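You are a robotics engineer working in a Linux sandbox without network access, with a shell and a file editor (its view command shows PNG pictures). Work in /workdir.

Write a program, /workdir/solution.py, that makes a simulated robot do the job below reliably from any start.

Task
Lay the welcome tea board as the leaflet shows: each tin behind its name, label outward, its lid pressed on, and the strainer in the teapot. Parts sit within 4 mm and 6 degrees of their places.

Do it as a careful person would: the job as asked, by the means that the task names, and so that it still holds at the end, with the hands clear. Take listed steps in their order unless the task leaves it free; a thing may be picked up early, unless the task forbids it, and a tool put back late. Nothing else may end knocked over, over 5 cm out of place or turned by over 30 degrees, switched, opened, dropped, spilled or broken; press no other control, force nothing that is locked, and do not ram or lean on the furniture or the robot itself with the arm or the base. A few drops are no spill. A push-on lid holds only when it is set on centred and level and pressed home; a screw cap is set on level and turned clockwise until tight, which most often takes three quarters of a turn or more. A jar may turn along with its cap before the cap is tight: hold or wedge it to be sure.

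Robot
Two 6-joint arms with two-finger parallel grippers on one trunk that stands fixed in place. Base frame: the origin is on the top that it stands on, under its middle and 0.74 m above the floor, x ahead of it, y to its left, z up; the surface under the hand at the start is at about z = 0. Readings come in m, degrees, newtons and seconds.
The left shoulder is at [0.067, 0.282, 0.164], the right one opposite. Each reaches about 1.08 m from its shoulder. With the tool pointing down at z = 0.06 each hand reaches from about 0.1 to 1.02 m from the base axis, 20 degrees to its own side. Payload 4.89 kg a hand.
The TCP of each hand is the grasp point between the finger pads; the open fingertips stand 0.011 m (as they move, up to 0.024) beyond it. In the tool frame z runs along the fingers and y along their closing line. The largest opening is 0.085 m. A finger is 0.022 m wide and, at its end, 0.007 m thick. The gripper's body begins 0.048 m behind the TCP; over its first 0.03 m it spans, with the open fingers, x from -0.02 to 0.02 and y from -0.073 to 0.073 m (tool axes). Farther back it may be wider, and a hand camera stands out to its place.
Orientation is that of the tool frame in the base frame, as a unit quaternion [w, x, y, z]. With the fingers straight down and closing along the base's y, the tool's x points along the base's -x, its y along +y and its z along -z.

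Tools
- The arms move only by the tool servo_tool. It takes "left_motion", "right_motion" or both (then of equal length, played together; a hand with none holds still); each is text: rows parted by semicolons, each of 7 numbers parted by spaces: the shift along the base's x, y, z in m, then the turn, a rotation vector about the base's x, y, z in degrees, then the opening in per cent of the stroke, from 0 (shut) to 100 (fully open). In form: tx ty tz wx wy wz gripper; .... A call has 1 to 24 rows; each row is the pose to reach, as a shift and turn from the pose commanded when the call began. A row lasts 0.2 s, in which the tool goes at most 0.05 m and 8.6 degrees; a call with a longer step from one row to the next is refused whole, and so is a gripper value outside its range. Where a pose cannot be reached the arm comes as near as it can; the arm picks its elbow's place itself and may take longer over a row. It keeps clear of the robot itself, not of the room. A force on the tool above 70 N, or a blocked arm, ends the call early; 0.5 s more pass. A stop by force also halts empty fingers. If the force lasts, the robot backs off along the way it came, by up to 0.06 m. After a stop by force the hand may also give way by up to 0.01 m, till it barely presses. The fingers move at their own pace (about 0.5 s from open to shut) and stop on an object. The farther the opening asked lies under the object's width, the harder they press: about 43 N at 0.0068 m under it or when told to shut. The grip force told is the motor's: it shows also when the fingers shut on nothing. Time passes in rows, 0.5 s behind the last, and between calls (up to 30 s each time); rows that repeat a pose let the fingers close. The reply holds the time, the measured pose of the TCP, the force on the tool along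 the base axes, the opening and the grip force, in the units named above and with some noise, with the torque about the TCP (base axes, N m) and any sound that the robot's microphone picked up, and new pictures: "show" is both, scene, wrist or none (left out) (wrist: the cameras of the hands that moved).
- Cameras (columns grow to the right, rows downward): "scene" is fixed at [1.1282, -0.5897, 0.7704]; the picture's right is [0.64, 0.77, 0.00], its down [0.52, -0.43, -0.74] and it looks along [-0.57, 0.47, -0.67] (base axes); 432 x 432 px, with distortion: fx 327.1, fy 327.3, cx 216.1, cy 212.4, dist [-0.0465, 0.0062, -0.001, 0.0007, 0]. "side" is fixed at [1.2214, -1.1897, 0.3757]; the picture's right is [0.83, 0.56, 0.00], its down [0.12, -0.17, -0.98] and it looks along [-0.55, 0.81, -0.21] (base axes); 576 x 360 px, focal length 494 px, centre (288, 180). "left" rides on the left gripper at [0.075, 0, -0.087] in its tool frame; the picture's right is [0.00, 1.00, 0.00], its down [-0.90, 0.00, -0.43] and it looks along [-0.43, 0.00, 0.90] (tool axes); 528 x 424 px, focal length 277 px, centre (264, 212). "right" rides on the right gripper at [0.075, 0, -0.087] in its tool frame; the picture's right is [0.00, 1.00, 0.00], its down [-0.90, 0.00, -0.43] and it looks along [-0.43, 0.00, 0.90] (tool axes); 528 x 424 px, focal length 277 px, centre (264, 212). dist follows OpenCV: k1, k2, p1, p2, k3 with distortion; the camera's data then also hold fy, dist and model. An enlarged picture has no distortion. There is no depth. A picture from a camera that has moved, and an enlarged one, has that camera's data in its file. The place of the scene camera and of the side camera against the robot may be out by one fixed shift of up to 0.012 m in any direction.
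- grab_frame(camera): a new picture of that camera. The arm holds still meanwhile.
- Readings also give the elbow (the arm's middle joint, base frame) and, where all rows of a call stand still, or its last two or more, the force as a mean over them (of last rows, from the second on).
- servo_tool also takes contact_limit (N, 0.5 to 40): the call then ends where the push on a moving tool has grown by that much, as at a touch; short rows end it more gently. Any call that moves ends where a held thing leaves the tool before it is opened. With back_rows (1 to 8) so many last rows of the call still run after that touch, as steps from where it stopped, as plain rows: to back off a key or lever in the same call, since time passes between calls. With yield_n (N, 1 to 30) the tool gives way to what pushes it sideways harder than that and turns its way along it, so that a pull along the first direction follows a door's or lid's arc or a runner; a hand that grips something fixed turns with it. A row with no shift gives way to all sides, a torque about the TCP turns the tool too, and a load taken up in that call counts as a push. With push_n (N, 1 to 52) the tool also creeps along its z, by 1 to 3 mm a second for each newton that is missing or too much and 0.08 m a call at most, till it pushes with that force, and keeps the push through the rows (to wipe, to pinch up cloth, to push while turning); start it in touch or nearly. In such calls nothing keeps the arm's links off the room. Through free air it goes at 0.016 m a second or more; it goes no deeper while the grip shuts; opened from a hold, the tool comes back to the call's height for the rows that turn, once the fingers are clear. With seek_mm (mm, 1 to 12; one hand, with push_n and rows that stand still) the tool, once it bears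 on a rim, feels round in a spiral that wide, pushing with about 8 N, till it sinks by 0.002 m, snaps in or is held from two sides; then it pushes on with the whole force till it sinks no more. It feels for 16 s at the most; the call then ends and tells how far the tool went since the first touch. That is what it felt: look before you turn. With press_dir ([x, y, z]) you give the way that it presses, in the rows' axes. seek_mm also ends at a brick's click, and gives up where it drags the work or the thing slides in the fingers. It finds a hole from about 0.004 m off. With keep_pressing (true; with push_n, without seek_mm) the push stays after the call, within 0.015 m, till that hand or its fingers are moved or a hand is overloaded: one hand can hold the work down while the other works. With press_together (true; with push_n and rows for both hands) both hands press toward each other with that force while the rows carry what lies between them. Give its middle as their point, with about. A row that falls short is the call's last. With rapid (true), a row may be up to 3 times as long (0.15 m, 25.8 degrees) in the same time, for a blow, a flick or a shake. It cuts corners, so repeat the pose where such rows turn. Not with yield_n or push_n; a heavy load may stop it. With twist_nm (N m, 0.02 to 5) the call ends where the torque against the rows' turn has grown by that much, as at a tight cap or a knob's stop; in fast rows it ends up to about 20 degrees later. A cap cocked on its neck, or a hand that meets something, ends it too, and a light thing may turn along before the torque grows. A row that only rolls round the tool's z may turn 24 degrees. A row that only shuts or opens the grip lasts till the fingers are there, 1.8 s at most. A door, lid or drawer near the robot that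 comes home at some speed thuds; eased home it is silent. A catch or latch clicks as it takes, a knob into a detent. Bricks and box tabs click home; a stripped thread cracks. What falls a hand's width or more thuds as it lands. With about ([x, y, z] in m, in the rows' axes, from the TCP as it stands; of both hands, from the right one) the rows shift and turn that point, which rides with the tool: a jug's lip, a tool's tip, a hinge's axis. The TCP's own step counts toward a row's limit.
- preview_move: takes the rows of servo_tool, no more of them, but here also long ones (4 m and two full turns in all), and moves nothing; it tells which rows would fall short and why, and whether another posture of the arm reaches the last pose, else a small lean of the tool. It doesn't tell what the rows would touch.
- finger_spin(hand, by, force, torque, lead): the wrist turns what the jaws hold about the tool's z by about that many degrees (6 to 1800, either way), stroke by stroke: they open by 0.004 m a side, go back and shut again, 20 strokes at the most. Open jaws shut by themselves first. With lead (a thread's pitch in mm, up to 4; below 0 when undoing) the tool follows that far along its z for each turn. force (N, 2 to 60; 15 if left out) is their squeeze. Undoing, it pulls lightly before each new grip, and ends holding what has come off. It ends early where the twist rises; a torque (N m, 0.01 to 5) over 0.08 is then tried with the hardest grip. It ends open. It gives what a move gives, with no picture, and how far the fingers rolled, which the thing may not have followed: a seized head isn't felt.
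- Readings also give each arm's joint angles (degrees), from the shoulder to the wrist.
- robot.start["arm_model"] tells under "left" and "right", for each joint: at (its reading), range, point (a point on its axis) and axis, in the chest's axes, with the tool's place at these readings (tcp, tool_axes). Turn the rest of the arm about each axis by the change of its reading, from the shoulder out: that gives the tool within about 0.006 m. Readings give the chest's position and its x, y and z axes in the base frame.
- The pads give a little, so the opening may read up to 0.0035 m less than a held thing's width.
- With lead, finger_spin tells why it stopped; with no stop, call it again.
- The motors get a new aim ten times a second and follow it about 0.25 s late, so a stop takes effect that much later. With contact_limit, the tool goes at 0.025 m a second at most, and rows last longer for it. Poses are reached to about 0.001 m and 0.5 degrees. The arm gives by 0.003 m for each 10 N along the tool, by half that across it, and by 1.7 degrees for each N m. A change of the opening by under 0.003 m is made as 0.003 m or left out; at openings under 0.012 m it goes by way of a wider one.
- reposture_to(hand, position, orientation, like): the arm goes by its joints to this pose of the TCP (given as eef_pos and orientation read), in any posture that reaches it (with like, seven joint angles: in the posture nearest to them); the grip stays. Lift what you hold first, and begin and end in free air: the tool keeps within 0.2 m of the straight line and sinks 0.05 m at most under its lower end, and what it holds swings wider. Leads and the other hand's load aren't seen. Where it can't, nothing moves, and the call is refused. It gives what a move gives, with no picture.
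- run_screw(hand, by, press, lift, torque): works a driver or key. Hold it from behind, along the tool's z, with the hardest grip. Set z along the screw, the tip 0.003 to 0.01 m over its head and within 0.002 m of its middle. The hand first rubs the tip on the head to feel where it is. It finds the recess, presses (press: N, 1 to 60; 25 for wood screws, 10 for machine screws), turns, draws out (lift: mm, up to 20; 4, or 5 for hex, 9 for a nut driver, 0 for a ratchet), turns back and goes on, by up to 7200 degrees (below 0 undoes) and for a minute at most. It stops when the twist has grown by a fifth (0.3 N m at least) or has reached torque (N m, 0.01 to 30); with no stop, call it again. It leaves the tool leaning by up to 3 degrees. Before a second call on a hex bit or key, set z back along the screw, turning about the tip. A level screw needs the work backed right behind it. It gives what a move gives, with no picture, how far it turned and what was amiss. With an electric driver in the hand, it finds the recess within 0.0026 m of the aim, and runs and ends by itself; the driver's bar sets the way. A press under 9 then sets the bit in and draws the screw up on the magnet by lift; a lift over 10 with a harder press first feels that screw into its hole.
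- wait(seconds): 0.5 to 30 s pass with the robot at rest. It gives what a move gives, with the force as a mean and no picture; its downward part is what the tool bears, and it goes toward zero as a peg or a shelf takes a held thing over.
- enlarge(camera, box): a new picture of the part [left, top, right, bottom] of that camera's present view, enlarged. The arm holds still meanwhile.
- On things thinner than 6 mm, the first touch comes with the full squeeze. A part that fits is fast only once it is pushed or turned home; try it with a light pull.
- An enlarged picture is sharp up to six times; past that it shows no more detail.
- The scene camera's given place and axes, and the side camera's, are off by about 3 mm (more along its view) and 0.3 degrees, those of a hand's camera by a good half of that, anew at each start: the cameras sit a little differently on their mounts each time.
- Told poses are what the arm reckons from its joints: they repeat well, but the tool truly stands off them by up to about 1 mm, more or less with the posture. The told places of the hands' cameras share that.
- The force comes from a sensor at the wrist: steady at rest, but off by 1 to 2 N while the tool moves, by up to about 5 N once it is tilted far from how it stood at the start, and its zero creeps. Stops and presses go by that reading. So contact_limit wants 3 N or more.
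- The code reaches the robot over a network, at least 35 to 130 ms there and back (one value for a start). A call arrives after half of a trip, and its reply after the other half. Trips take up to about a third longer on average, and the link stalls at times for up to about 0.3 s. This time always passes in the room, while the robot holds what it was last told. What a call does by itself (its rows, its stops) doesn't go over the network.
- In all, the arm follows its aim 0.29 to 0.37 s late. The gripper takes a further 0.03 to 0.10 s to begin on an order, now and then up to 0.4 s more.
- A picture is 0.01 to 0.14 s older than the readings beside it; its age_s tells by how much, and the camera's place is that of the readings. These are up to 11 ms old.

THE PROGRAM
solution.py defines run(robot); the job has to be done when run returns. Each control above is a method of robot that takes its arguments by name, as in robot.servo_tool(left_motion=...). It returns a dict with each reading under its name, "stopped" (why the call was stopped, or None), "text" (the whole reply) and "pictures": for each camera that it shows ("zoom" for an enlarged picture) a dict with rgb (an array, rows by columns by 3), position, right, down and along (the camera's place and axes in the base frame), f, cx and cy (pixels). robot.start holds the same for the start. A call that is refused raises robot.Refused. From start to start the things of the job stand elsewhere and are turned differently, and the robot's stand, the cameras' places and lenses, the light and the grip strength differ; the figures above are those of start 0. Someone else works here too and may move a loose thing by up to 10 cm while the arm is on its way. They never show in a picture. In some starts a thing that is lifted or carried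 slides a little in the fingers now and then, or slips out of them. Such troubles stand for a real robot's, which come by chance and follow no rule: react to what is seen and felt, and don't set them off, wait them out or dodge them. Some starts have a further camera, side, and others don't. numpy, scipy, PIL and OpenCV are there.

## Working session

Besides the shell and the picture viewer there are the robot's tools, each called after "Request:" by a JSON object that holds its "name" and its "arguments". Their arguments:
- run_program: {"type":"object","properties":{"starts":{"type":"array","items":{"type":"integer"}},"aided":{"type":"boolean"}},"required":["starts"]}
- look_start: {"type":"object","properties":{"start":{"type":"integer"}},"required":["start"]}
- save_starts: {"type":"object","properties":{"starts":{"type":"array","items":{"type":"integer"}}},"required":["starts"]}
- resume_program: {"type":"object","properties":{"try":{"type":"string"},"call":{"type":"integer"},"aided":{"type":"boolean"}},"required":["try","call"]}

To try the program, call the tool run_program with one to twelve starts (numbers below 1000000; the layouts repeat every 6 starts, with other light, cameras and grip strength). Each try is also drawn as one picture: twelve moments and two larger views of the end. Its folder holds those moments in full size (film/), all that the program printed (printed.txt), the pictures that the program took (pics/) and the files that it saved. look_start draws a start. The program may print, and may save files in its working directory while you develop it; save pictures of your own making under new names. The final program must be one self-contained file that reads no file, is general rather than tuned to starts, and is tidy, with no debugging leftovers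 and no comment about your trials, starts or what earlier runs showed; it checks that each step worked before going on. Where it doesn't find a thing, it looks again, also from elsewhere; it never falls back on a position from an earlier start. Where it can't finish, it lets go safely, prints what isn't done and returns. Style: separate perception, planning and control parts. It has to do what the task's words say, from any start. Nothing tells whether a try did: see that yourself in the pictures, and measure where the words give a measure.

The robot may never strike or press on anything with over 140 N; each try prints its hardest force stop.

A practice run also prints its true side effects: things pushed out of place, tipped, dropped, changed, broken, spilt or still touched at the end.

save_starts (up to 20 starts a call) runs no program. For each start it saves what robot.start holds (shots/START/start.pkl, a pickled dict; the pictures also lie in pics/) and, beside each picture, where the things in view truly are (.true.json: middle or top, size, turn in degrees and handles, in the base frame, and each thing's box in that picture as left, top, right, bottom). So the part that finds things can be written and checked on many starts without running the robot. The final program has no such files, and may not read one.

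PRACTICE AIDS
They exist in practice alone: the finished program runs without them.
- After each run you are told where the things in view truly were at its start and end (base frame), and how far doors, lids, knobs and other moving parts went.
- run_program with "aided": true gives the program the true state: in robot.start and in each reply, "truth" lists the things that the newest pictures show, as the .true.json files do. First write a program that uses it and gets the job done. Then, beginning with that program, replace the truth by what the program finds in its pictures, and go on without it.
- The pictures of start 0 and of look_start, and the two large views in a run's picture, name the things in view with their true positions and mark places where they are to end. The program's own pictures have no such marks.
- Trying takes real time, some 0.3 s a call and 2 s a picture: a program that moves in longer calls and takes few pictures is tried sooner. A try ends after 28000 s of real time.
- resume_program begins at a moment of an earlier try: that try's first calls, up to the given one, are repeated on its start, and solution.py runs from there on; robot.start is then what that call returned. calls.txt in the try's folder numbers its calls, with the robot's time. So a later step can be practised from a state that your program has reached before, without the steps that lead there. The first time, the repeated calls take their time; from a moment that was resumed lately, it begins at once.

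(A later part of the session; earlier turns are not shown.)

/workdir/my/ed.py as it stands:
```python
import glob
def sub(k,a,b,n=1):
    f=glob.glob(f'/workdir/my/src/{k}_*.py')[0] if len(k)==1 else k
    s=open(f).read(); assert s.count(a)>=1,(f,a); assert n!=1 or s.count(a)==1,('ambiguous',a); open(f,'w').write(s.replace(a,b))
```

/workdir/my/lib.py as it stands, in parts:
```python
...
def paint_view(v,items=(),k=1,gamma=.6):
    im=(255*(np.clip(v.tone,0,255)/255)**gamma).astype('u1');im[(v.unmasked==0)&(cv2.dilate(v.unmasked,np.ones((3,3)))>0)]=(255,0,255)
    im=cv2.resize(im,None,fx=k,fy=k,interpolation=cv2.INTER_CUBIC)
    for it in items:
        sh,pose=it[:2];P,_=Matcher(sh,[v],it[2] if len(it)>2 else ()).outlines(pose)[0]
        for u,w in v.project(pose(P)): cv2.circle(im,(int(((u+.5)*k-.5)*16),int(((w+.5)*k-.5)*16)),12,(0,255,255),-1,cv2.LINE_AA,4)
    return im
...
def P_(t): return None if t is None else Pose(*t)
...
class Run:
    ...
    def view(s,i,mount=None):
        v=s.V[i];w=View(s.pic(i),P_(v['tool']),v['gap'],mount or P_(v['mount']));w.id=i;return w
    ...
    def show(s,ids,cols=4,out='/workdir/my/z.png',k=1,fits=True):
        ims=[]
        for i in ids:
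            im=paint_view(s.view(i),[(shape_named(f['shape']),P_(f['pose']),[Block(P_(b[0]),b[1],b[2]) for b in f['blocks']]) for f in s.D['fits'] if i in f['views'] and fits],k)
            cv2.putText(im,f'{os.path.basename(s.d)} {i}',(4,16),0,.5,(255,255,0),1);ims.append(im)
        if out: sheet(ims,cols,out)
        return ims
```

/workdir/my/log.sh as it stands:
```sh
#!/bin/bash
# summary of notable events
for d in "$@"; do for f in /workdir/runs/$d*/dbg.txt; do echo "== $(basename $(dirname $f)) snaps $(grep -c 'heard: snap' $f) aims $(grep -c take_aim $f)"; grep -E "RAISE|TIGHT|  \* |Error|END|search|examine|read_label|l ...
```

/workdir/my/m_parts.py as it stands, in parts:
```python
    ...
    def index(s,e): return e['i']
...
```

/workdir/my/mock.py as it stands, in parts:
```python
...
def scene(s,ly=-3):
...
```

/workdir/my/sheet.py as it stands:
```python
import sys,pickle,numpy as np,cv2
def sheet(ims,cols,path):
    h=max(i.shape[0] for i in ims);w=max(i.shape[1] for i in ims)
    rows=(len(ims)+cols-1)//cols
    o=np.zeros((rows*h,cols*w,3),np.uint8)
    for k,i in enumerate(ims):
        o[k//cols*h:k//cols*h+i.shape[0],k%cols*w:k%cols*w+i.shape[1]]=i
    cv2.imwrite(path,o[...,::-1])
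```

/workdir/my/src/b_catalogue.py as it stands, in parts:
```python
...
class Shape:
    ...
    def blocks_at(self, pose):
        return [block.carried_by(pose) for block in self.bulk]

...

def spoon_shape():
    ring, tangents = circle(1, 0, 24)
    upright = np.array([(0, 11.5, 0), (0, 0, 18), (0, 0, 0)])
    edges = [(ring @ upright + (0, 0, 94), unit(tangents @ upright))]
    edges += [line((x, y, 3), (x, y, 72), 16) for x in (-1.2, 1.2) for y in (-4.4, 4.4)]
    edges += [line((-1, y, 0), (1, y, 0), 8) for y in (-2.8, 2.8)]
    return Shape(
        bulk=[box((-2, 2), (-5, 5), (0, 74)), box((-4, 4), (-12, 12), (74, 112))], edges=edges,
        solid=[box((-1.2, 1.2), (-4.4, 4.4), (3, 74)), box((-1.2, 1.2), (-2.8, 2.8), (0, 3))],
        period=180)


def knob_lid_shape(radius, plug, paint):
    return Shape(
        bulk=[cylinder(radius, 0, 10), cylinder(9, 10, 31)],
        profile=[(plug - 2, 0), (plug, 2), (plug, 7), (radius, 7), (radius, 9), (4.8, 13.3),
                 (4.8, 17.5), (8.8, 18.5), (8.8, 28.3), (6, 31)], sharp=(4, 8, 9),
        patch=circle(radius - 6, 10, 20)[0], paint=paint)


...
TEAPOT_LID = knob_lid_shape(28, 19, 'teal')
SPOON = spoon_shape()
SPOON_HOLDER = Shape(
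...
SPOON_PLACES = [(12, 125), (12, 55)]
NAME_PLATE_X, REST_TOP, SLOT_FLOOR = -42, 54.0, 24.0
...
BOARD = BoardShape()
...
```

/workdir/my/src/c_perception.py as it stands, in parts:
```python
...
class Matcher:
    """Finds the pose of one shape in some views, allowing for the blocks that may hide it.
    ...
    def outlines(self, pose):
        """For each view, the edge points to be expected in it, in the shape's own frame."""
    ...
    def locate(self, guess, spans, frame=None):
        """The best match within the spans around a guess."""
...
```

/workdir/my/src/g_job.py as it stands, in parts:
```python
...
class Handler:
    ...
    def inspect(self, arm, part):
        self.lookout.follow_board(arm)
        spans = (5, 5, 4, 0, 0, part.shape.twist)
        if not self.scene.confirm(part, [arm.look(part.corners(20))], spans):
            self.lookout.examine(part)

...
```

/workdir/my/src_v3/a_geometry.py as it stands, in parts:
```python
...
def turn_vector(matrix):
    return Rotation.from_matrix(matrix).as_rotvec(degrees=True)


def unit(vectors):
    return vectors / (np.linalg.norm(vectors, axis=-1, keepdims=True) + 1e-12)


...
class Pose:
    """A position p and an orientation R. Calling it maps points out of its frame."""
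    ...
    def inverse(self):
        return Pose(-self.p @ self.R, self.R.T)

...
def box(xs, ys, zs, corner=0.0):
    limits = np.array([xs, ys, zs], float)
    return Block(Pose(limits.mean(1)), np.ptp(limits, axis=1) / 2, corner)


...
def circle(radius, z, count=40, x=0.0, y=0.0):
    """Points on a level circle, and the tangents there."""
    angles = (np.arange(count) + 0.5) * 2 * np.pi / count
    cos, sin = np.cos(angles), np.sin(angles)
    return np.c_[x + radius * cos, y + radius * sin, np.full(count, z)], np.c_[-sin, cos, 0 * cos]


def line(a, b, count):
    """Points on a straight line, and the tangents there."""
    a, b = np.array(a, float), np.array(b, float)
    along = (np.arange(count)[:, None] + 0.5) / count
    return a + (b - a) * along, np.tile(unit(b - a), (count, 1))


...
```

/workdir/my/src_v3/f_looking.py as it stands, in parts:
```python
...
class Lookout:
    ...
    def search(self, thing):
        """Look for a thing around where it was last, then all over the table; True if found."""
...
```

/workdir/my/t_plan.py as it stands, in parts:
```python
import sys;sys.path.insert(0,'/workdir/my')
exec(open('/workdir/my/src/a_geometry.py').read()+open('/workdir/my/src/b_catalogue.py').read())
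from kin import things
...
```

```bash
cd /workdir/my; ./log.sh 021 | head -50; head -60 ../runs/021_start36/dbg.txt | cut -c1-150
```

```text
== 021_start36 snaps 3 aims 22
149 release tin lid short 2.6
172 release tin lid short 3.1
197 release tin lid short 2.7
268 lose cup
268 RAISE the cup is not where it was
271 search cup
275 examine cup
357 examine teapot lid
381 release spoon short -6.0
385 examine spoon
393 lose spoon
393 search spoon
397 examine spoon
403 lose spoon
403 examine spoon
409 lose spoon
409 examine spoon
416 lose spoon
421 lose teapot lid
421 examine spoon
428 lose spoon
428 examine spoon
434 lose spoon
434 examine spoon
441 lose spoon
445 examine spoon
452 lose spoon
452 examine spoon
459 lose spoon
459 examine spoon
466 lose spoon
471 examine spoon
477 lose spoon
477 examine spoon
483 lose spoon
483 examine spoon
490 lose spoon
535 RAISE the spoon does not go into its place
539 release spoon short 14.1
543 examine spoon
549 search teapot lid
549 TIGHT right (677.9,-303.2,311.9|0.1,t154.9) 5
553 lose strainer
557 lose teapot
557 examine teapot lid
565 lose teapot lid
574 search spoon
578 examine spoon
585 lose spoon
2   fit LEAFLET (296.3,-79.6,0.0|4.6,t0.0) d 2.4 1.8 0.0 0.0 0.0 0.9 s0.56 p1.00
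2 slide_leaflet  
6    feel {'contact_limit': 6}  z 131.1 F [-0.6  0.9 -0.4] gap 0.0
7    feel {'contact_limit': 15}  z 130.9 F [-0.3  0.  -0.1] gap 0.0
10   fit LEAFLET (287.3,-4.4,0.0|5.4,t0.0) d 5.3 0.6 0.0 0.0 0.0 -0.6 s0.56 p1.00
11 find_board left
13   fit BOARD (491.3,-77.5,-0.0|-4.7,t0.0) d 0.9 -0.8 -0.0 -0.0 0.0 0.3 s0.62 p1.00
18   fit BOARD (493.3,-79.6,-0.0|-4.6,t0.0) d -0.0 -0.0 -0.0 -0.0 0.0 0.0 s0.63 p1.00
18   fit BOARD (493.3,-79.6,-0.0|-4.6,t0.0) d -0.0 0.0 0.0 0.0 0.0 0.0 s0.56 p1.00
18   fit BOARD (493.3,-79.6,-0.0|-4.6,t0.0) d 0.0 0.0 0.0 -0.0 -0.0 -0.0 s0.57 p1.00
18 survey  
22   fit TRAY (488.3,313.0,-0.0|-0.8,t0.0) d -1.7 2.0 -0.0 -0.0 -0.0 1.2 s0.51 p1.00
23 find_board right
25   fit BOARD (492.3,-78.9,0.0|-4.8,t0.0) d -0.6 1.1 0.0 -0.0 -0.0 0.2 s0.62 p1.00
25   fit BOARD (492.3,-78.9,-0.0|-4.8,t0.0) d -1.0 0.7 0.0 -0.0 -0.0 -0.2 s0.62 p1.00
30   fit BOARD (493.4,-81.4,0.0|-4.8,t0.0) d 0.0 0.0 -0.0 -0.0 0.0 -0.0 s0.63 p1.00
30   fit BOARD (493.4,-81.4,0.0|-4.8,t0.0) d -0.0 -0.0 -0.0 -0.0 0.0 -0.0 s0.57 p1.00
30   fit BOARD (493.4,-81.4,0.0|-4.8,t0.0) d -0.0 -0.0 0.0 -0.0 0.0 0.0 s0.60 p1.00
30 survey  
34   fit TRAY (495.4,-440.0,-0.0|-6.1,t0.0) d -0.2 -1.2 -0.0 -0.0 0.0 -0.7 s0.48 p1.00
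34   fit SPOON_HOLDER (610.0,-415.9,6.0|-6.1,t0.0) d 0.4 0.8 -0.0 -0.0 -0.0 0.7 s0.47 p0.95
34   fit BOTTLE (388.9,-349.0,6.0|0.0,t0.0) d -1.4 0.1 0.0 0.0 0.0 0.0 s0.60 p1.00
34   fit BOTTLE (372.2,-504.3,6.0|-0.0,t0.0) d -0.1 0.8 0.0 0.0 0.0 -0.0 s0.62 p1.00
34   fit BOTTLE (388.9,-349.0,6.0|-0.0,t0.0) d -9.0 -2.5 0.0 0.0 0.0 -0.0 s0.60 p1.00
34   fit TIN_green (375.7,391.3,6.0|-1.1,t0.0) d -0.0 0.1 0.0 0.0 0.0 -1.1 s0.63 p0.65
34   fit TIN_red (373.8,234.8,6.0|-1.1,t0.0) d 0.1 -0.1 0.0 0.0 -0.0 -1.1 s0.63 p0.80
34   fit TIN_red (373.7,234.9,6.0|-1.4,t0.0) d 0.1 8.2 0.0 0.0 -0.0 -1.4 s0.63 p0.80
34   fit TIN_blue (374.8,313.2,6.0|-0.9,t0.0) d 1.1 0.2 0.0 0.0 -0.0 -0.9 s0.60 p0.88
34   fit TIN_LID (604.7,236.9,6.0|-0.0,t0.0) d -0.0 0.8 -0.0 0.0 0.0 -0.0 s0.69 p1.00
34   fit TIN_LID (607.4,383.9,6.0|0.0,t0.0) d 0.3 -1.1 -0.0 -0.0 0.0 0.0 s0.66 p1.00
34   fit TIN_LID (605.7,309.2,6.0|-0.0,t0.0) d 0.9 -0.2 -0.0 0.0 -0.0 -0.0 s0.61 p1.00
34   fit TEAPOT (516.8,-441.1,6.0|-5.9,t0.0) d -0.2 0.5 0.0 -0.0 0.0 -5.9 s0.51 p0.81
34   fit STRAINER (450.0,233.5,6.0|-0.0,t0.0) d -0.4 -0.3 0.0 -0.0 -0.0 -0.0 s0.42 p1.00
34   fit STRAINER (450.1,233.4,6.0|0.0,t0.0) d -4.7 -0.3 0.0 -0.0 -0.0 0.0 s0.41 p1.00
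34   fit STRAINER (450.1,233.5,6.0|-0.0,t0.0) d -4.7 -4.6 0.0 -0.0 -0.0 -0.0 s0.42 p1.00
34   fit STRAINER (412.5,-429.9,6.0|0.0,t0.0) d -0.1 0.8 0.0 -0.0 0.0 0.0 s0.70 p1.00
34   fit STRAINER (412.5,-429.9,6.0|-0.0,t0.0) d -2.2 9.0 0.0 -0.0 0.0 -0.0 s0.70 p1.00
34   fit STRAINER (412.5,-429.9,6.0|0.0,t0.0) d -6.2 -7.5 0.0 -0.0 0.0 0.0 s0.70 p1.00
34   fit CUP (456.9,314.1,6.0|0.0,t0.0) d -0.1 -0.1 0.0 -0.0 0.0 0.0 s0.70 p1.00
34   fit CUP (455.7,232.9,6.0|-0.0,t0.0) d 0.9 0.7 0.0 -0.0 0.0 -0.0 s0.73 p1.00
34   fit JAR (457.8,393.1,6.0|0.0,t0.0) d -1.0 0.3 0.0 0.0 0.0 0.0 s0.70 p0.93
34   fit JAR_LID (536.3,348.8,6.0|0.0,t0.0) d -1.1 0.5 0.0 0.0 0.0 0.0 s0.59 p0.93
34   fit TEAPOT_LID (598.3,-524.3,6.0|0.0,t0.0) d 0.5 0.5 -0.0 -0.0 -0.0 0.0 s0.56 p0.93
34   fit SPOON (606.7,-447.7,8.0|-6.1,t0.0) d 0.0 -0.0 0.0 -0.0 -0.0 0.0 s0.17 p1.00
34   fit SPOON (613.4,-384.0,8.0|-6.1,t0.0) d -0.0 0.0 0.0 0.0 0.0 -0.0 s0.07 p1.00
34 advance bottle
34 plan bottle right place (388.9,-349.0,6.0|-4.8,t0.0)>(407.4,-149.4,10.0|-4.8,t0.0) yaw -5>-5 lean 0>0 0.1s
36   fit BOTTLE (388.8,-348.7,6.0|-4.8,t0.0) d -0.0 0.2 0.0 0.0 0.0 -0.0 s0.58 p1.00
36 pick_up right bottle
39    feel {'contact_limit': 6}  z 147.5 F [-0.2  0.2  0.4] gap 47.2
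41   fit BOTTLE (388.7,-349.5,6.0|-4.7,t0.1) d 0.6 -0.3 0.0 -0.0 0.0 -0.0 s0.54 p1.00
42    feel {'contact_limit': 20}  z 162.6 F [-0.1  0.1 -2.3] gap 27.2
43 take_aim right bottle
44   fit BOARD (493.0,-81.8,-0.0|-4.8,t0.0) d -0.4 -0.4 -0.0 -0.0 0.0 0.0 s0.59 p0.96
45   fit BOTTLE (407.3,-150.2,52.0|-5.2,t0.2) d -0.0 -0.6 -0.0 0.0 0.0 -0.0 s0.53 p1.00
45   fit BOTTLE (407.3,-149.8,52.7|-5.2,t0.3) d -0.6 -0.4 0.8 0.4 -0.3 -0.0 s0.53 p1.00
46    feel {'contact_limit': 6}  z 170.3 F [ 0.4  0.  -2.1] gap 27.2
49    feel {'contact_limit': 7} STOP z 151.7 F [-0.3 -0.5 -2. ] gap 27.2
49 release bottle short -0.1
51 inspect right bottle
```

View /workdir/runs/021_start36/film.png

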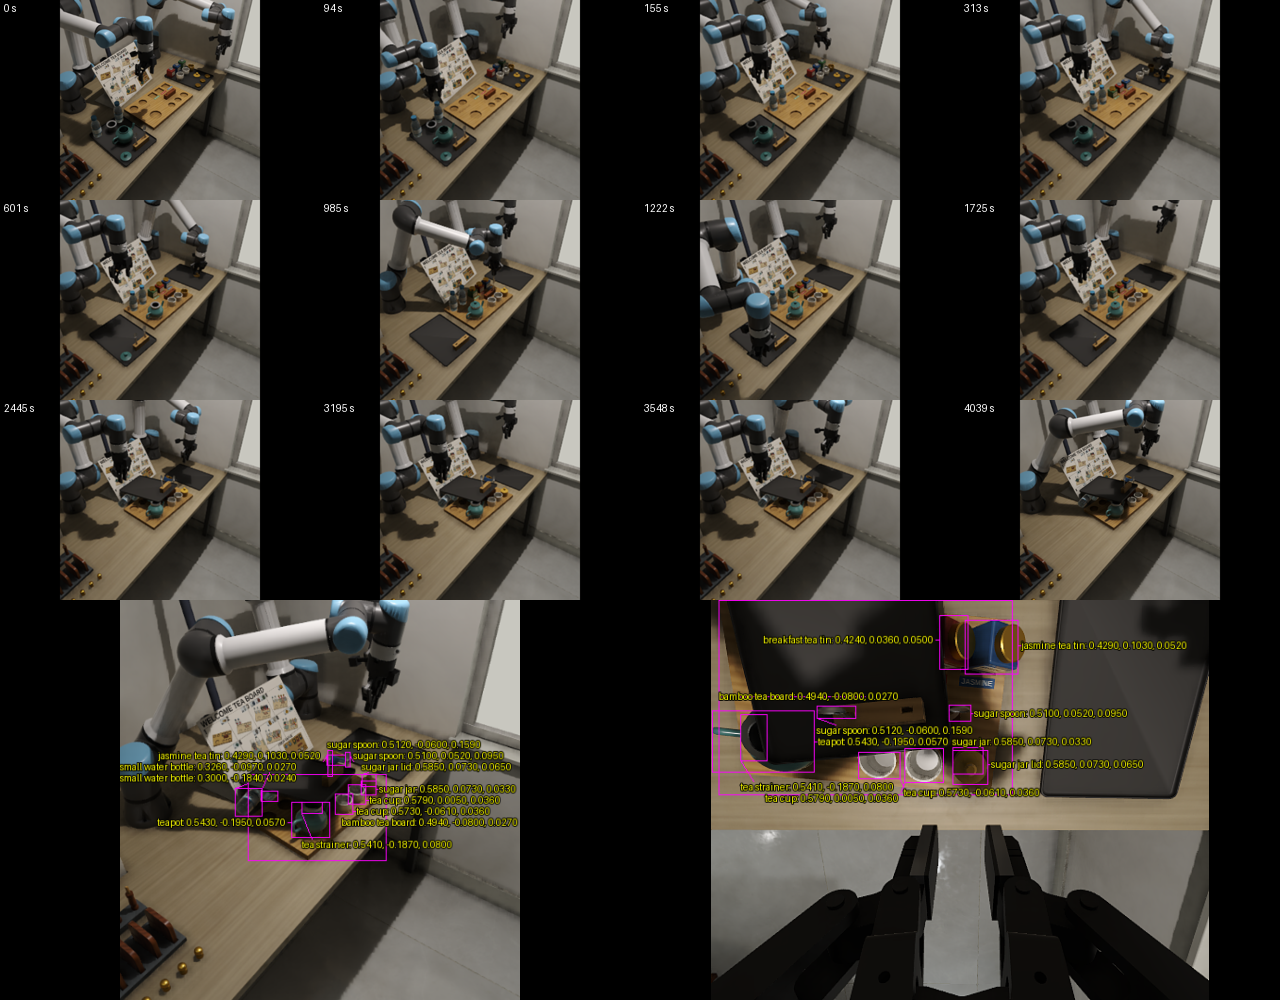

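```bash
cd /workdir/my; f=../runs/021_start36/dbg.txt; tail -1 $f; awk '$1>=335 && $1<=393' $f | cut -c1-140; python3 - <<'E'
from lib import *
r=Run('021_start36');print([i for i in r.ids if 335<i<395])
E
```

```text
1688 END cpu 2477
335   fit BOARD (493.7,-79.9,-0.0|-4.6,t0.0) d 0.0 0.1 0.0 0.0 0.0 -0.0 s0.74 p1.00
336   fit JAR_LID (584.2,73.3,49.4|-19.6,t0.0) d -0.2 0.2 0.2 0.0 0.0 0.0 s0.58 p1.00
336 advance teapot lid
336 plan teapot lid right place (598.3,-524.3,6.0|-4.8,t0.0)>(544.7,-195.3,93.4|-4.8,t0.0) yaw 40>40 lean 0>0 0.4s
339    feel {'contact_limit': 6}  z 84.7 F [-0.4 -0.1  0.8] gap 33.6
340   fit TEAPOT_LID (598.1,-524.6,6.0|-4.8,t0.0) d -0.3 -0.3 -0.0 0.0 -0.0 -0.0 s0.61 p1.00
340 pick_up right teapot lid
342    feel {'contact_limit': 6}  z 45.6 F [0.1 0.1 0.5] gap 33.6
344   fit TEAPOT_LID (598.7,-524.7,6.0|-4.6,t0.4) d 0.8 -0.6 -0.0 -0.0 0.0 -0.0 s0.46 p0.83
345    feel {'contact_limit': 20}  z 60.6 F [-0.4 -0.6 -0.3] gap 17.9
347    feel {'contact_limit': 6}  z 170.4 F [-0.7  0.1  0.1] gap 17.9
347 take_aim right teapot lid
348   fit BOARD (493.2,-81.5,-0.0|-4.8,t0.0) d -0.5 -1.7 -0.0 -0.0 0.0 -0.2 s0.65 p1.00
348   fit STRAINER (543.8,-197.1,49.4|-5.0,t0.0) d 0.1 0.1 0.0 0.0 0.0 -0.0 s0.54 p1.00
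349   fit TEAPOT_LID (544.7,-195.6,131.1|-4.7,t0.1) d 0.0 -0.0 0.4 0.0 -0.0 0.0 s0.51 p0.67
349   fit TEAPOT_LID (544.7,-195.5,130.5|-4.7,t0.5) d 0.5 -0.0 -0.5 0.2 0.5 0.0 s0.55 p0.67
350    feel {'contact_limit': 6}  z 145.9 F [-0.3  0.1 -0.4] gap 17.9
353    feel {'contact_limit': 7} STOP z 133.7 F [-0.3  0.   0.8] gap 17.9
353 release teapot lid short 1.0
355 inspect right teapot lid
356   fit BOARD (493.1,-81.5,-0.0|-4.8,t0.0) d -0.0 0.0 -0.0 -0.0 0.0 -0.0 s0.66 p1.00
357   fit TEAPOT_LID (542.1,-198.4,97.1|-5.0,t0.0) d -1.6 -1.4 3.8 -0.0 0.0 0.0 s0.45 p1.00
357 advance teapot lid
357 examine teapot lid
364   fit BOARD (493.3,-81.4,-0.0|-4.8,t0.0) d 0.1 0.1 -0.0 0.0 0.0 0.0 s0.62 p0.91
364   fit TEAPOT_LID (543.9,-196.9,94.0|-4.9,t0.2) d 1.6 1.4 -3.1 -0.0 -0.2 0.1 s0.67 p0.78
364   fit TEAPOT_LID (543.9,-196.9,94.1|-4.9,t0.0) d -0.0 -0.0 0.0 -0.0 -0.0 -0.0 s0.68 p0.78
364 advance spoon
364 plan spoon right place (613.4,-384.0,8.0|-6.1,t0.0)>(515.7,42.2,24.0|-4.8,t0.0) yaw 84>85 lean 0>0 0.0s
366    feel {'contact_limit': 6}  z 168.8 F [-0.2 -0.1  0.5] gap 22.4
367   fit SPOON_HOLDER (610.0,-416.2,6.0|-6.1,t0.0) d -0.0 -0.4 0.0 -0.0 0.0 -0.0 s0.64 p0.94
367 pick_up right spoon
370    feel {'contact_limit': 6}  z 93.7 F [-0.3  0.1  0.3] gap 22.4
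372    feel {'contact_limit': 20}  z 128.2 F [-0.5  0.2 -0.1] gap 4.5
375    feel {'contact_limit': 6}  z 190.1 F [-0.1  0.5  0.2] gap 4.5
375 take_aim right spoon
376   fit BOARD (493.1,-81.8,-0.0|-4.9,t0.0) d -0.1 -0.4 -0.0 -0.0 -0.0 -0.1 s0.52 p0.89
377   fit SPOON (513.9,41.7,104.4|-4.6,t1.7) d -0.0 -0.6 -0.0 1.7 0.0 -0.0 s0.42 p1.00
377   fit SPOON (513.9,41.7,98.4|-4.6,t1.4) d -0.0 0.6 -0.0 -0.4 0.0 0.0 s0.54 p1.00
378    feel {'contact_limit': 6}  z 152.2 F [-0.1 -0.1  0.4] gap 4.5
381    feel {'contact_limit': 7}  z 109.7 F [ 0.  -0.6  4.2] gap 4.5
381 release spoon short -6.0
383 inspect right spoon
384   fit BOARD (493.5,-81.4,-0.0|-4.8,t0.0) d 0.3 0.4 -0.0 -0.0 0.0 0.1 s0.53 p0.89
385   fit SPOON (520.4,39.0,23.3|-7.4,t0.0) d 4.5 -3.1 -0.7 0.0 0.0 -2.6 s0.30 p1.00
385 advance spoon
385 examine spoon
393   fit BOARD (493.7,-79.8,-0.0|-4.6,t0.0) d 0.3 1.6 -0.0 0.0 -0.0 0.2 s0.64 p1.00
393   fit SPOON (519.1,46.6,13.2|1.9,t4.4) d -3.1 2.2 -10.3 3.6 -2.5 9.0 s0.33 p1.00
393   fit SPOON (517.2,43.6,13.8|-3.5,t0.0) d 0.2 0.7 0.8 0.0 0.0 -5.4 s0.28 p1.00
393 lose spoon
393 advance spoon
393 search spoon
393 survey  
[336, 340, 344, 348, 349, 356, 357, 359, 361, 363, 364, 367, 376, 377, 384, 385, 388, 390, 392, 393]
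```

```bash
cd /workdir/my; python3 - <<'E'
from lib import *
r=Run('021_start36');r.show([377,385,388,390,392,357],3)
E
```

```text
(no output)
```

View /workdir/my/z.png

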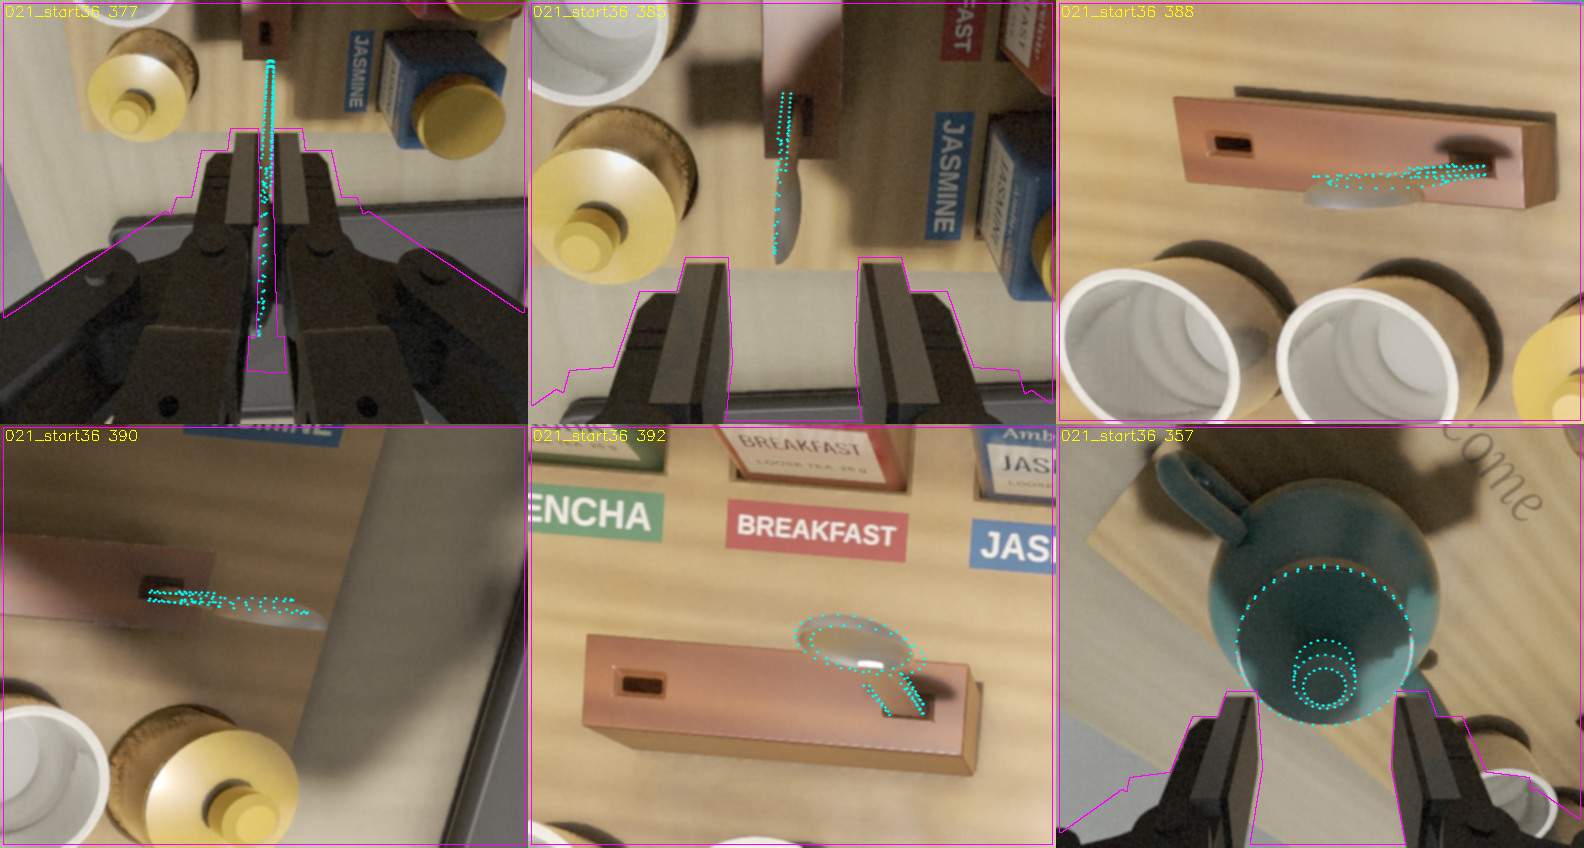

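```bash
cd /workdir/my; f=../runs/021_start36/dbg.txt; awk '$1>=490 && $1<=1000' $f | grep -E "plan|RAISE|release|feel.*20|  \* |FREE" | cut -c1-150 | head -50; awk '$1>=490 && $1<=545' $f | grep -v BOARD | cut -c1-120 | head -48
```

```text
490 plan spoon right place (606.4,-447.7,8.0|-6.1,t0.0)>(515.6,43.9,24.0|-4.6,t0.0) yaw 84>85 lean 0>0 0.0s
498    feel {'contact_limit': 20}  z 128.9 F [-0.3  0.3 -0.1] gap 4.5
529    feel {'contact_limit': 6}  z 203.9 F [-0.5 -0.3 -0.4] gap 4.5
535 RAISE the spoon does not go into its place
539 release spoon short 14.1
988 plan spoon right place (606.0,-446.5,4.8|1.2,t3.7)>(516.4,42.5,24.0|-4.9,t0.0) yaw 91>85 lean 4>0 0.0s
992 plan spoon right place (605.4,-439.4,4.8|3.3,t3.7)>(516.4,42.5,24.0|-4.9,t0.0) yaw 93>85 lean 4>0 0.0s
998    feel {'contact_limit': 20}  z 125.5 F [-0.1  0.1 -3.3] gap 4.0
490   fit SPOON (634.6,-558.7,14.0|85.2,t88.5) d -2.7 0.7 -3.8 -12.2 4.9 -1.9 s0.17 p1.00
490 lose spoon
490 plan spoon right place (606.4,-447.7,8.0|-6.1,t0.0)>(515.6,43.9,24.0|-4.6,t0.0) yaw 84>85 lean 0>0 0.0s
492    feel {'contact_limit': 6}  z 167.7 F [-0.6  0.   0. ] gap 22.7
493   fit SPOON_HOLDER (609.8,-415.6,6.0|-6.1,t0.0) d -0.1 0.2 -0.0 -0.0 0.0 0.0 s0.62 p0.57
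493 pick_up right spoon
496    feel {'contact_limit': 6}  z 93.9 F [ 0.2  0.1 -0.2] gap 22.7
498    feel {'contact_limit': 20}  z 128.9 F [-0.3  0.3 -0.1] gap 4.5
501    feel {'contact_limit': 6}  z 189.9 F [-0.3 -0.8  0.1] gap 4.5
501 take_aim right spoon
503   fit SPOON (513.6,44.0,103.8|-4.9,t1.5) d -0.0 -0.4 -0.0 1.5 0.0 -0.0 s0.43 p1.00
503   fit SPOON (513.5,44.0,102.3|-4.9,t1.7) d 0.0 -0.1 0.0 0.1 -0.0 -0.0 s0.44 p1.00
504    feel {'contact_limit': 6} STOP z 159.0 F [-0.9 -0.2  1.5] gap 4.5
506    feel {'contact_limit': 6}  z 191.5 F [-0.3 -0.4 -0.1] gap 4.5
506 take_aim right spoon
508   fit SPOON (515.5,42.3,103.9|-4.5,t0.2) d 0.0 -0.0 0.0 0.0 -0.0 -0.0 s0.46 p1.00
508   fit SPOON (515.5,42.3,96.4|-4.5,t0.2) d -0.0 -0.0 -0.0 0.0 0.0 -0.0 s0.51 p1.00
509    feel {'contact_limit': 6} STOP z 159.1 F [-1.2 -0.1  1.2] gap 4.5
511    feel {'contact_limit': 6}  z 199.0 F [-0.3  0.1 -0.5] gap 4.5
511 take_aim right spoon
513   fit SPOON (515.7,41.9,103.9|-4.9,t0.2) d -0.0 -0.2 -0.0 -0.0 0.0 -0.0 s0.43 p1.00
513   fit SPOON (515.8,41.9,111.4|-5.0,t0.8) d -0.0 0.8 -0.0 -0.7 0.0 -0.0 s0.48 p1.00
514    feel {'contact_limit': 6} STOP z 159.1 F [-0.9 -0.1  1.9] gap 4.5
516    feel {'contact_limit': 6}  z 191.5 F [-0.5  0.  -0.2] gap 4.5
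516 take_aim right spoon
518   fit SPOON (515.7,41.1,103.9|-4.9,t0.2) d 0.0 0.2 0.0 -0.2 -0.0 -0.0 s0.44 p1.00
518   fit SPOON (515.6,41.1,99.4|-4.9,t0.1) d -0.0 -0.1 -0.0 0.1 0.0 0.0 s0.49 p1.00
519    feel {'contact_limit': 6} STOP z 159.1 F [-1.2  0.2  1.6] gap 4.5
521    feel {'contact_limit': 6}  z 196.5 F [-0.8 -0.6  0. ] gap 4.5
521 take_aim right spoon
523   fit SPOON (515.5,42.1,104.4|-4.9,t0.7) d 0.0 -0.1 0.0 0.7 -0.0 -0.0 s0.38 p1.00
523   fit SPOON (515.4,42.1,96.9|-4.9,t0.8) d -0.0 -0.0 -0.0 0.1 0.0 -0.0 s0.47 p1.00
524    feel {'contact_limit': 6}  z 159.2 F [-0.2 -0.1 -0.5] gap 4.5
527    feel {'contact_limit': 7} STOP z 155.4 F [-1.5  0.  -0.3] gap 4.5
529    feel {'contact_limit': 6}  z 203.9 F [-0.5 -0.3 -0.4] gap 4.5
529 take_aim right spoon
531   fit SPOON (515.9,41.0,104.3|-4.7,t0.2) d -0.0 -0.0 -0.0 0.1 0.0 -0.0 s0.44 p1.00
531   fit SPOON (515.9,41.0,101.3|-4.7,t0.2) d -0.0 0.1 -0.0 -0.1 0.0 -0.0 s0.52 p1.00
532    feel {'contact_limit': 6}  z 162.4 F [-2.  -0.1  0.4] gap 4.5
535    feel {'contact_limit': 7} STOP z 159.2 F [-3.3  0.   0.4] gap 4.8
535 RAISE the spoon does not go into its place
535 recover spoon
535 put_down right 
538    feel {'contact_limit': 6}  z 160.6 F [-0.2 -0.7 -0.3] gap 4.5
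539    feel {'contact_limit': 5} STOP z 122.7 F [-0.3  0.2 -0.8] gap 4.5
539 release spoon short 14.1
541 find_board right
543 examine spoon
```

```bash
cd /workdir/my; python3 - <<'E'
import json,glob,re,collections,numpy as np
f=sorted(glob.glob('/workdir/shots/*/pics/*scene.true.json'))[0];T=json.load(open(f))
T=T if isinstance(T,list) else T.get('things',T)
print([t for t in T if 'spoon' in str(t)][:1])
W=collections.defaultdict(list)
for f in glob.glob('/workdir/runs/01[78]*/dbg.txt'):
    L=open(f).read().split('\n');name=None;z0=None
    for l in L:
        m=re.match(r'\d+ pick_up \w+ (.*)',l)
        if m: name=m[1].strip()
        m=re.search(r"contact_limit': (\d+)\}.*F \[(.*)\]",l)
        if m:
            z=float(m[2].split()[2])
            if m[1]=='20' and name: W[name].append(z0-z)
            z0=z
for k,v in W.items(): print(k,len(v),np.round([np.mean(v),np.std(v),np.max(v)],2))
E
grep -h "release spoon" ../runs/01[678]*/dbg.txt | awk '{printf "%s ",$NF}'; echo; grep -h -A3 "inspect.* spoon" ../runs/01[678]*/dbg.txt | grep "fit SPOON" | awk '{printf "%s ",$(NF-1)}'; cat tr.py
```

```text
[{'name': 'sugar spoon', 'centre': [0.604, -0.446, 0.064], 'size': [0.023, 0.005, 0.112], 'yaw': 84.0, 'tilt': 2, 'foot_top_z': [0.008, 0.12], 'box': [125, 268, 136, 290]}]
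bottle 26 [2.83 0.41 3.7 ]
sencha tin 14 [1.25 0.31 1.8 ]
breakfast tin 14 [1.47 0.48 2.4 ]
jasmine tin 13 [1.1  0.25 1.6 ]
tin lid 39 [0.81 0.36 1.7 ]
teapot 13 [3.21 0.33 3.8 ]
strainer 13 [1.07 0.34 1.6 ]
cup 27 [1.18 0.39 2.  ]
sugar jar 13 [1.27 0.32 1.7 ]
jar lid 13 [0.88 0.53 2.1 ]
teapot lid 13 [1.14 0.42 2.2 ]
spoon 26 [0.94 0.47 2.1 ]
-4.8 2.6 
s0.57 s0.51 s0.35 s0.41 s0.52 s0.39 s0.48 s0.54 s0.48 s0.49 s0.41 s0.47 s0.42 s0.46 s0.34 s0.39 s0.43 s0.34 s0.39 s0.56 s0.47 s0.43 s0.53 s0.44 s0.35 s0.38 s0.39 s0.50 s0.40 s0.57 s0.41 s0.58 s0.51 s0.47 s0.43 s0.48 from lib import *
def tpose(t):
    return Pose.upright(t['centre'][0]*1e3,t['centre'][1]*1e3,(t['centre'][2]-t['size'][2]/2)*1e3,t['yaw']-90)
if __name__=='__main__':
    r=Run(sys.argv[1]);last=None
    for c,T in r.D['truth']:
        if c in r.V and int(sys.argv[3])<=c<=int(sys.argv[4]):
            tool=P_(r.V[c]['tool'])
            T=T['things'] if isinstance(T,dict) else T
            if isinstance(T,dict): T=list(T.values())
            for t in T:
                if sys.argv[2] in t['name']: print(c,t['name'],t['centre'],t['yaw'],t['tilt'],'in tool',tool.local(np.array(t['centre'])*1e3).round(1))
```

```bash
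cd /workdir/my; sed -n 1,170p src/a_geometry.py | grep -n "def \|^class " ; sed -n '/^def circle/,/^def joined/p' src/a_geometry.py; python3 - <<'E'
from ed import sub
import re
s=open('src/b_catalogue.py').read()
a=s.index('def spoon_shape():');b=s.index('def knob_lid_shape')
s=s[:a]+'''class SpoonShape(Shape):
    """A flat handle with an oval bowl at its top."""
    BOWL_CENTRE, BOWL_RADII = np.array([0, 0, 94]), np.array([2.5, 11.5, 18])

    def __init__(self):
        edges = [line((x, y, 3), (x, y, 72), 16) for x in (-1.2, 1.2) for y in (-4.4, 4.4)]
        edges += [line((-1, y, 0), (1, y, 0), 8) for y in (-2.8, 2.8)]
        super().__init__(
            bulk=[box((-2, 2), (-5, 5), (0, 74)), box((-4, 4), (-12, 12), (74, 112))], edges=edges,
            solid=[box((-1.2, 1.2), (-4.4, 4.4), (3, 74)), box((-1.2, 1.2), (-2.8, 2.8), (0, 3))],
            period=180)

    def contains(self, points):
        in_bowl = np.linalg.norm((points - self.BOWL_CENTRE) / self.BOWL_RADII, axis=-1) < 0.95
        return in_bowl | super().contains(points)

    def _rings(self, eye):
        sight = unit((eye - self.BOWL_CENTRE) / self.BOWL_RADII)
        stretch = np.linalg.svd(sight[None])[2][[1, 2, 0]] * self.BOWL_RADII
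        points, tangents = circle(1, 0, 40)
        return [(points @ stretch + self.BOWL_CENTRE, unit(tangents @ stretch))]


'''+s[b:]
s=s.replace('SPOON = spoon_shape()','SPOON = SpoonShape()')
open('src/b_catalogue.py','w').write(s)
E
cat > t10.py <<'E'
from lib import *
import re
out=[];ims=[]
for d in sorted(glob.glob('/workdir/runs/01[78]*'))+['/workdir/runs/021_start36']:
    r=Run(d);L=open(d+'/dbg.txt').read().split('\n')
    calls=[int(l.split()[0]) for l in L if re.match(r'\d+ inspect.* spoon',l)][:2]
    for k,c in enumerate(calls):
        i=[j for j in r.ids if j>c][1]
        b=[f for f in r.D['fits'] if f['shape']=='BOARD' and f['call']<=i][-1];B=P_(b['pose'])
        v=r.view(i);m=Matcher(SPOON,[v],BOARD.blocks_at(B));res=[]
        for pl in (SPOON_PLACES[k],SPOON_PLACES[1] if k==0 else None):
            if pl is None: continue
            g=B@Pose((*pl,SLOT_FLOOR));f=g@Pose((0,0,20))
            x=m.locate(g,(1,1,0,4,5,6),f);e=g.inverse()@x.pose
            res.append(f'{x.support:.2f} n{len(m.outlines(g)[0][0])} {turn_vector(e.R).round(0)}')
            if pl==SPOON_PLACES[k]: ims.append(paint_view(v,[(SPOON,x.pose,m.blocks)])[:330,170:360])
        print(os.path.basename(d),i,*res)
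sheet(ims[:16]+ims[-2:],9,'/workdir/my/z.png')
E
python3 t10.py
```

```text
23:def turn(x=0.0, y=0.0, z=0.0):
28:def turn_vector(matrix):
32:def unit(vectors):
36:def wrap(angle, period=360.0):
40:class Pose:
43:    def __init__(self, p=(0, 0, 0), R=None):
48:    def upright(cls, x, y, z, yaw=0.0):
51:    def __call__(self, points):
54:    def __matmul__(self, other):
57:    def inverse(self):
60:    def local(self, points):
63:    def shifted(self, offset):
66:    def raised(self, height):
69:    def at_height(self, z):
72:    def nudged(self, frame, delta):
76:    def spun(self, angle):
80:    def offset_to(self, other):
85:    def yaw(self):
89:    def tilt(self):
94:class Block:
100:    def distance(self, points):
107:    def carried_by(self, pose):
110:    def skin(self, spacing):
121:def box(xs, ys, zs, corner=0.0):
126:def cylinder(radius, bottom, top):
130:def distance_to(blocks, points):
138:def circle(radius, z, count=40, x=0.0, y=0.0):
145:def line(a, b, count):
152:def rectangle(x, y, z, half_x, half_y, spacing, corner=0.0):
164:def square_around(centre, half_x, half_y, heights=(0,)):
169:def joined(curves):
def circle(radius, z, count=40, x=0.0, y=0.0):
    """Points on a level circle, and the tangents there."""
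    angles = (np.arange(count) + 0.5) * 2 * np.pi / count
    cos, sin = np.cos(angles), np.sin(angles)
    return np.c_[x + radius * cos, y + radius * sin, np.full(count, z)], np.c_[-sin, cos, 0 * cos]


def line(a, b, count):
    """Points on a straight line, and the tangents there."""
    a, b = np.array(a, float), np.array(b, float)
    along = (np.arange(count)[:, None] + 0.5) / count
    return a + (b - a) * along, np.tile(unit(b - a), (count, 1))


def rectangle(x, y, z, half_x, half_y, spacing, corner=0.0):
    """Points on the straight sides of a level rectangle, and the tangents there."""
    dx, dy = half_x - corner, half_y - corner
    sides = []
    for s in (-1, 1):
        sides.append(line((x + s * half_x, y - dy, z), (x + s * half_x, y + dy, z),
                          math.ceil(2 * dy / spacing)))
        sides.append(line((x - dx, y + s * half_y, z), (x + dx, y + s * half_y, z),
                          math.ceil(2 * dx / spacing)))
    return joined(sides)


def square_around(centre, half_x, half_y, heights=(0,)):
    return centre + np.array([(i * half_x, j * half_y, z)
                              for i in (-1, 1) for j in (-1, 1) for z in heights])


def joined(curves):Traceback (most recent call last):
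  File "/workdir/my/t10.py", line 9, in <module>
    b=[f for f in r.D['fits'] if f['shape']=='BOARD' and f['call']<=i][-1];B=P_(b['pose'])
                                                         ~^^^^^^^^
KeyError: 'call'
```

View /workdir/my/z.png

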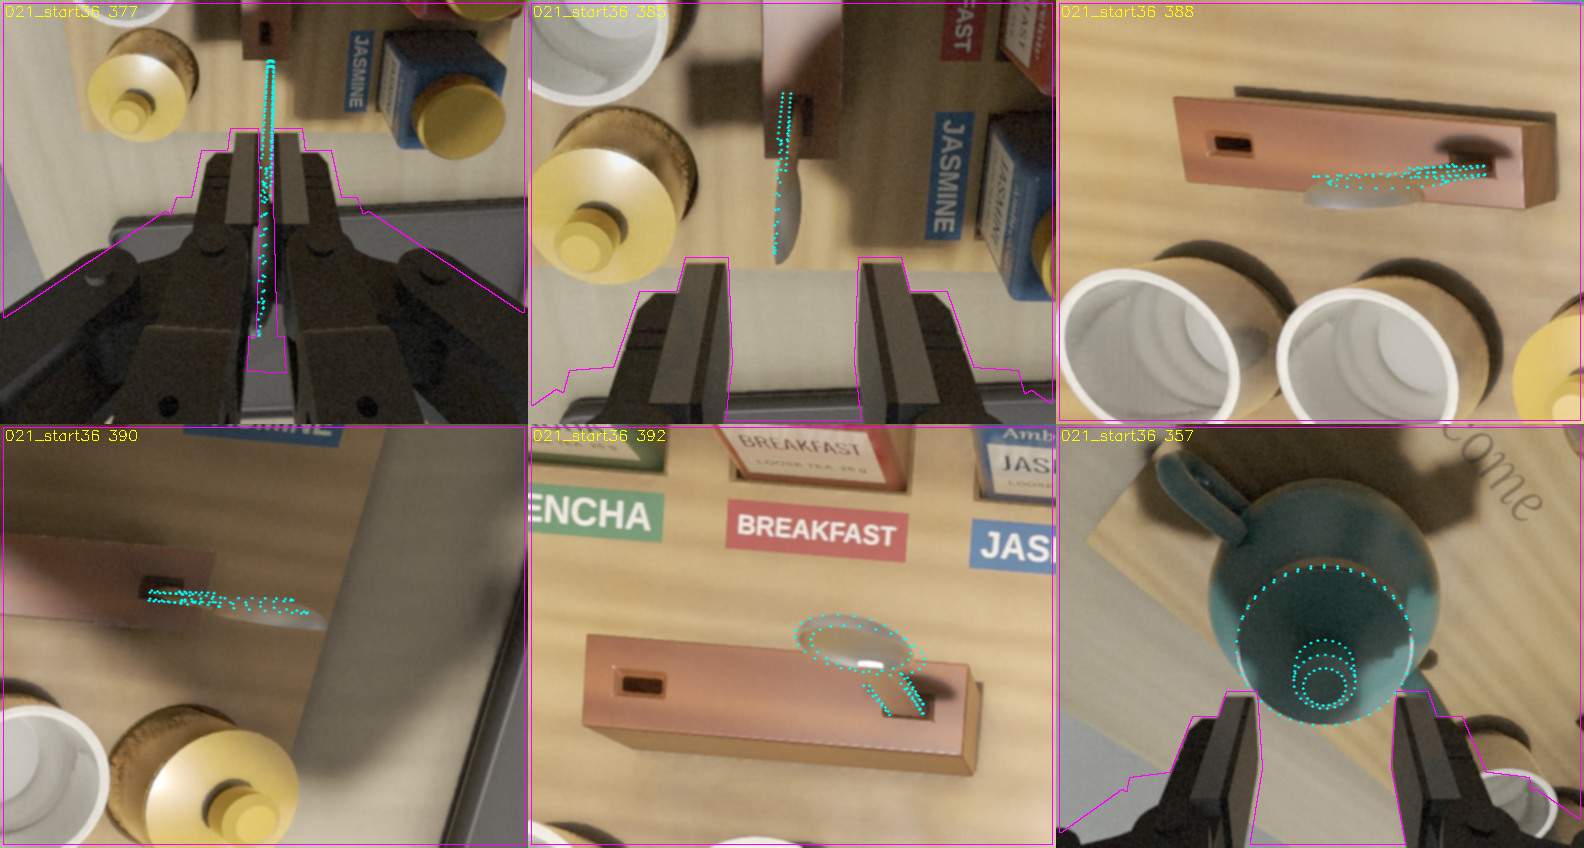

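```bash
cd /workdir/my; sed -i "s/f\['call'\]<=i/max(f['views'])<=i/" t10.py; python3 t10.py
```

```text
017_start24 379 0.40 n67 [ 1. -3.  5.] 0.00 n0 [0. 0. 0.]
017_start24 398 0.41 n67 [-1. -3.  5.]
017_start25 364 0.41 n67 [ 2. -3.  5.] 0.00 n0 [0. 0. 0.]
017_start25 384 0.38 n67 [ 1.  1. -0.]
017_start26 370 0.32 n67 [-3. -4. -3.] 0.03 n48 [-0. -1.  1.]
017_start26 392 0.43 n67 [-0.  3. -0.]
017_start27 386 0.33 n67 [ 2. -4. -6.] 0.06 n56 [0. 0. 1.]
017_start27 407 0.34 n67 [-3. -3. -6.]
017_start28 370 0.39 n67 [ 2. -3.  4.] 0.00 n0 [0. 0. 0.]
017_start28 391 0.44 n67 [ 2. -1.  1.]
017_start29 386 0.47 n67 [-1. -3. -1.] 0.00 n0 [0. 0. 0.]
017_start29 407 0.35 n67 [-2. -3.  3.]
017_start30 369 0.43 n67 [ 2. -2.  3.] 0.00 n0 [0. 0. 0.]
017_start30 390 0.39 n67 [-3. -2.  6.]
017_start31 377 0.36 n67 [ 2. -3.  6.] 0.00 n0 [0. 0. 0.]
017_start31 398 0.36 n68 [ 2. -3.  1.]
017_start32 367 0.35 n67 [ 1. -5. -5.] 0.03 n46 [-0. -1.  1.]
017_start32 389 0.45 n68 [-2. -2. -3.]
017_start33 362 0.42 n67 [ 0.  3. -0.] 0.05 n49 [-0. -1.  2.]
017_start33 383 0.48 n67 [-2. -2. -2.]
017_start34 409 0.40 n68 [ 1.  0. -0.] 0.00 n0 [0. 0. 0.]
017_start34 429 0.37 n67 [ 0. -1.  1.]
017_start35 383 0.45 n67 [ 2. -3.  5.] 0.00 n0 [0. 0. 0.]
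017_start35 403 0.35 n67 [-5. -2.  6.]
018_start25 366 0.41 n67 [ 2. -3.  5.] 0.00 n0 [0. 0. 0.]
018_start25 386 0.41 n66 [ 2. -2.  1.]
021_start36 385 0.37 n67 [ 1.  2. -1.] 0.00 n0 [0. 0. 0.]
```

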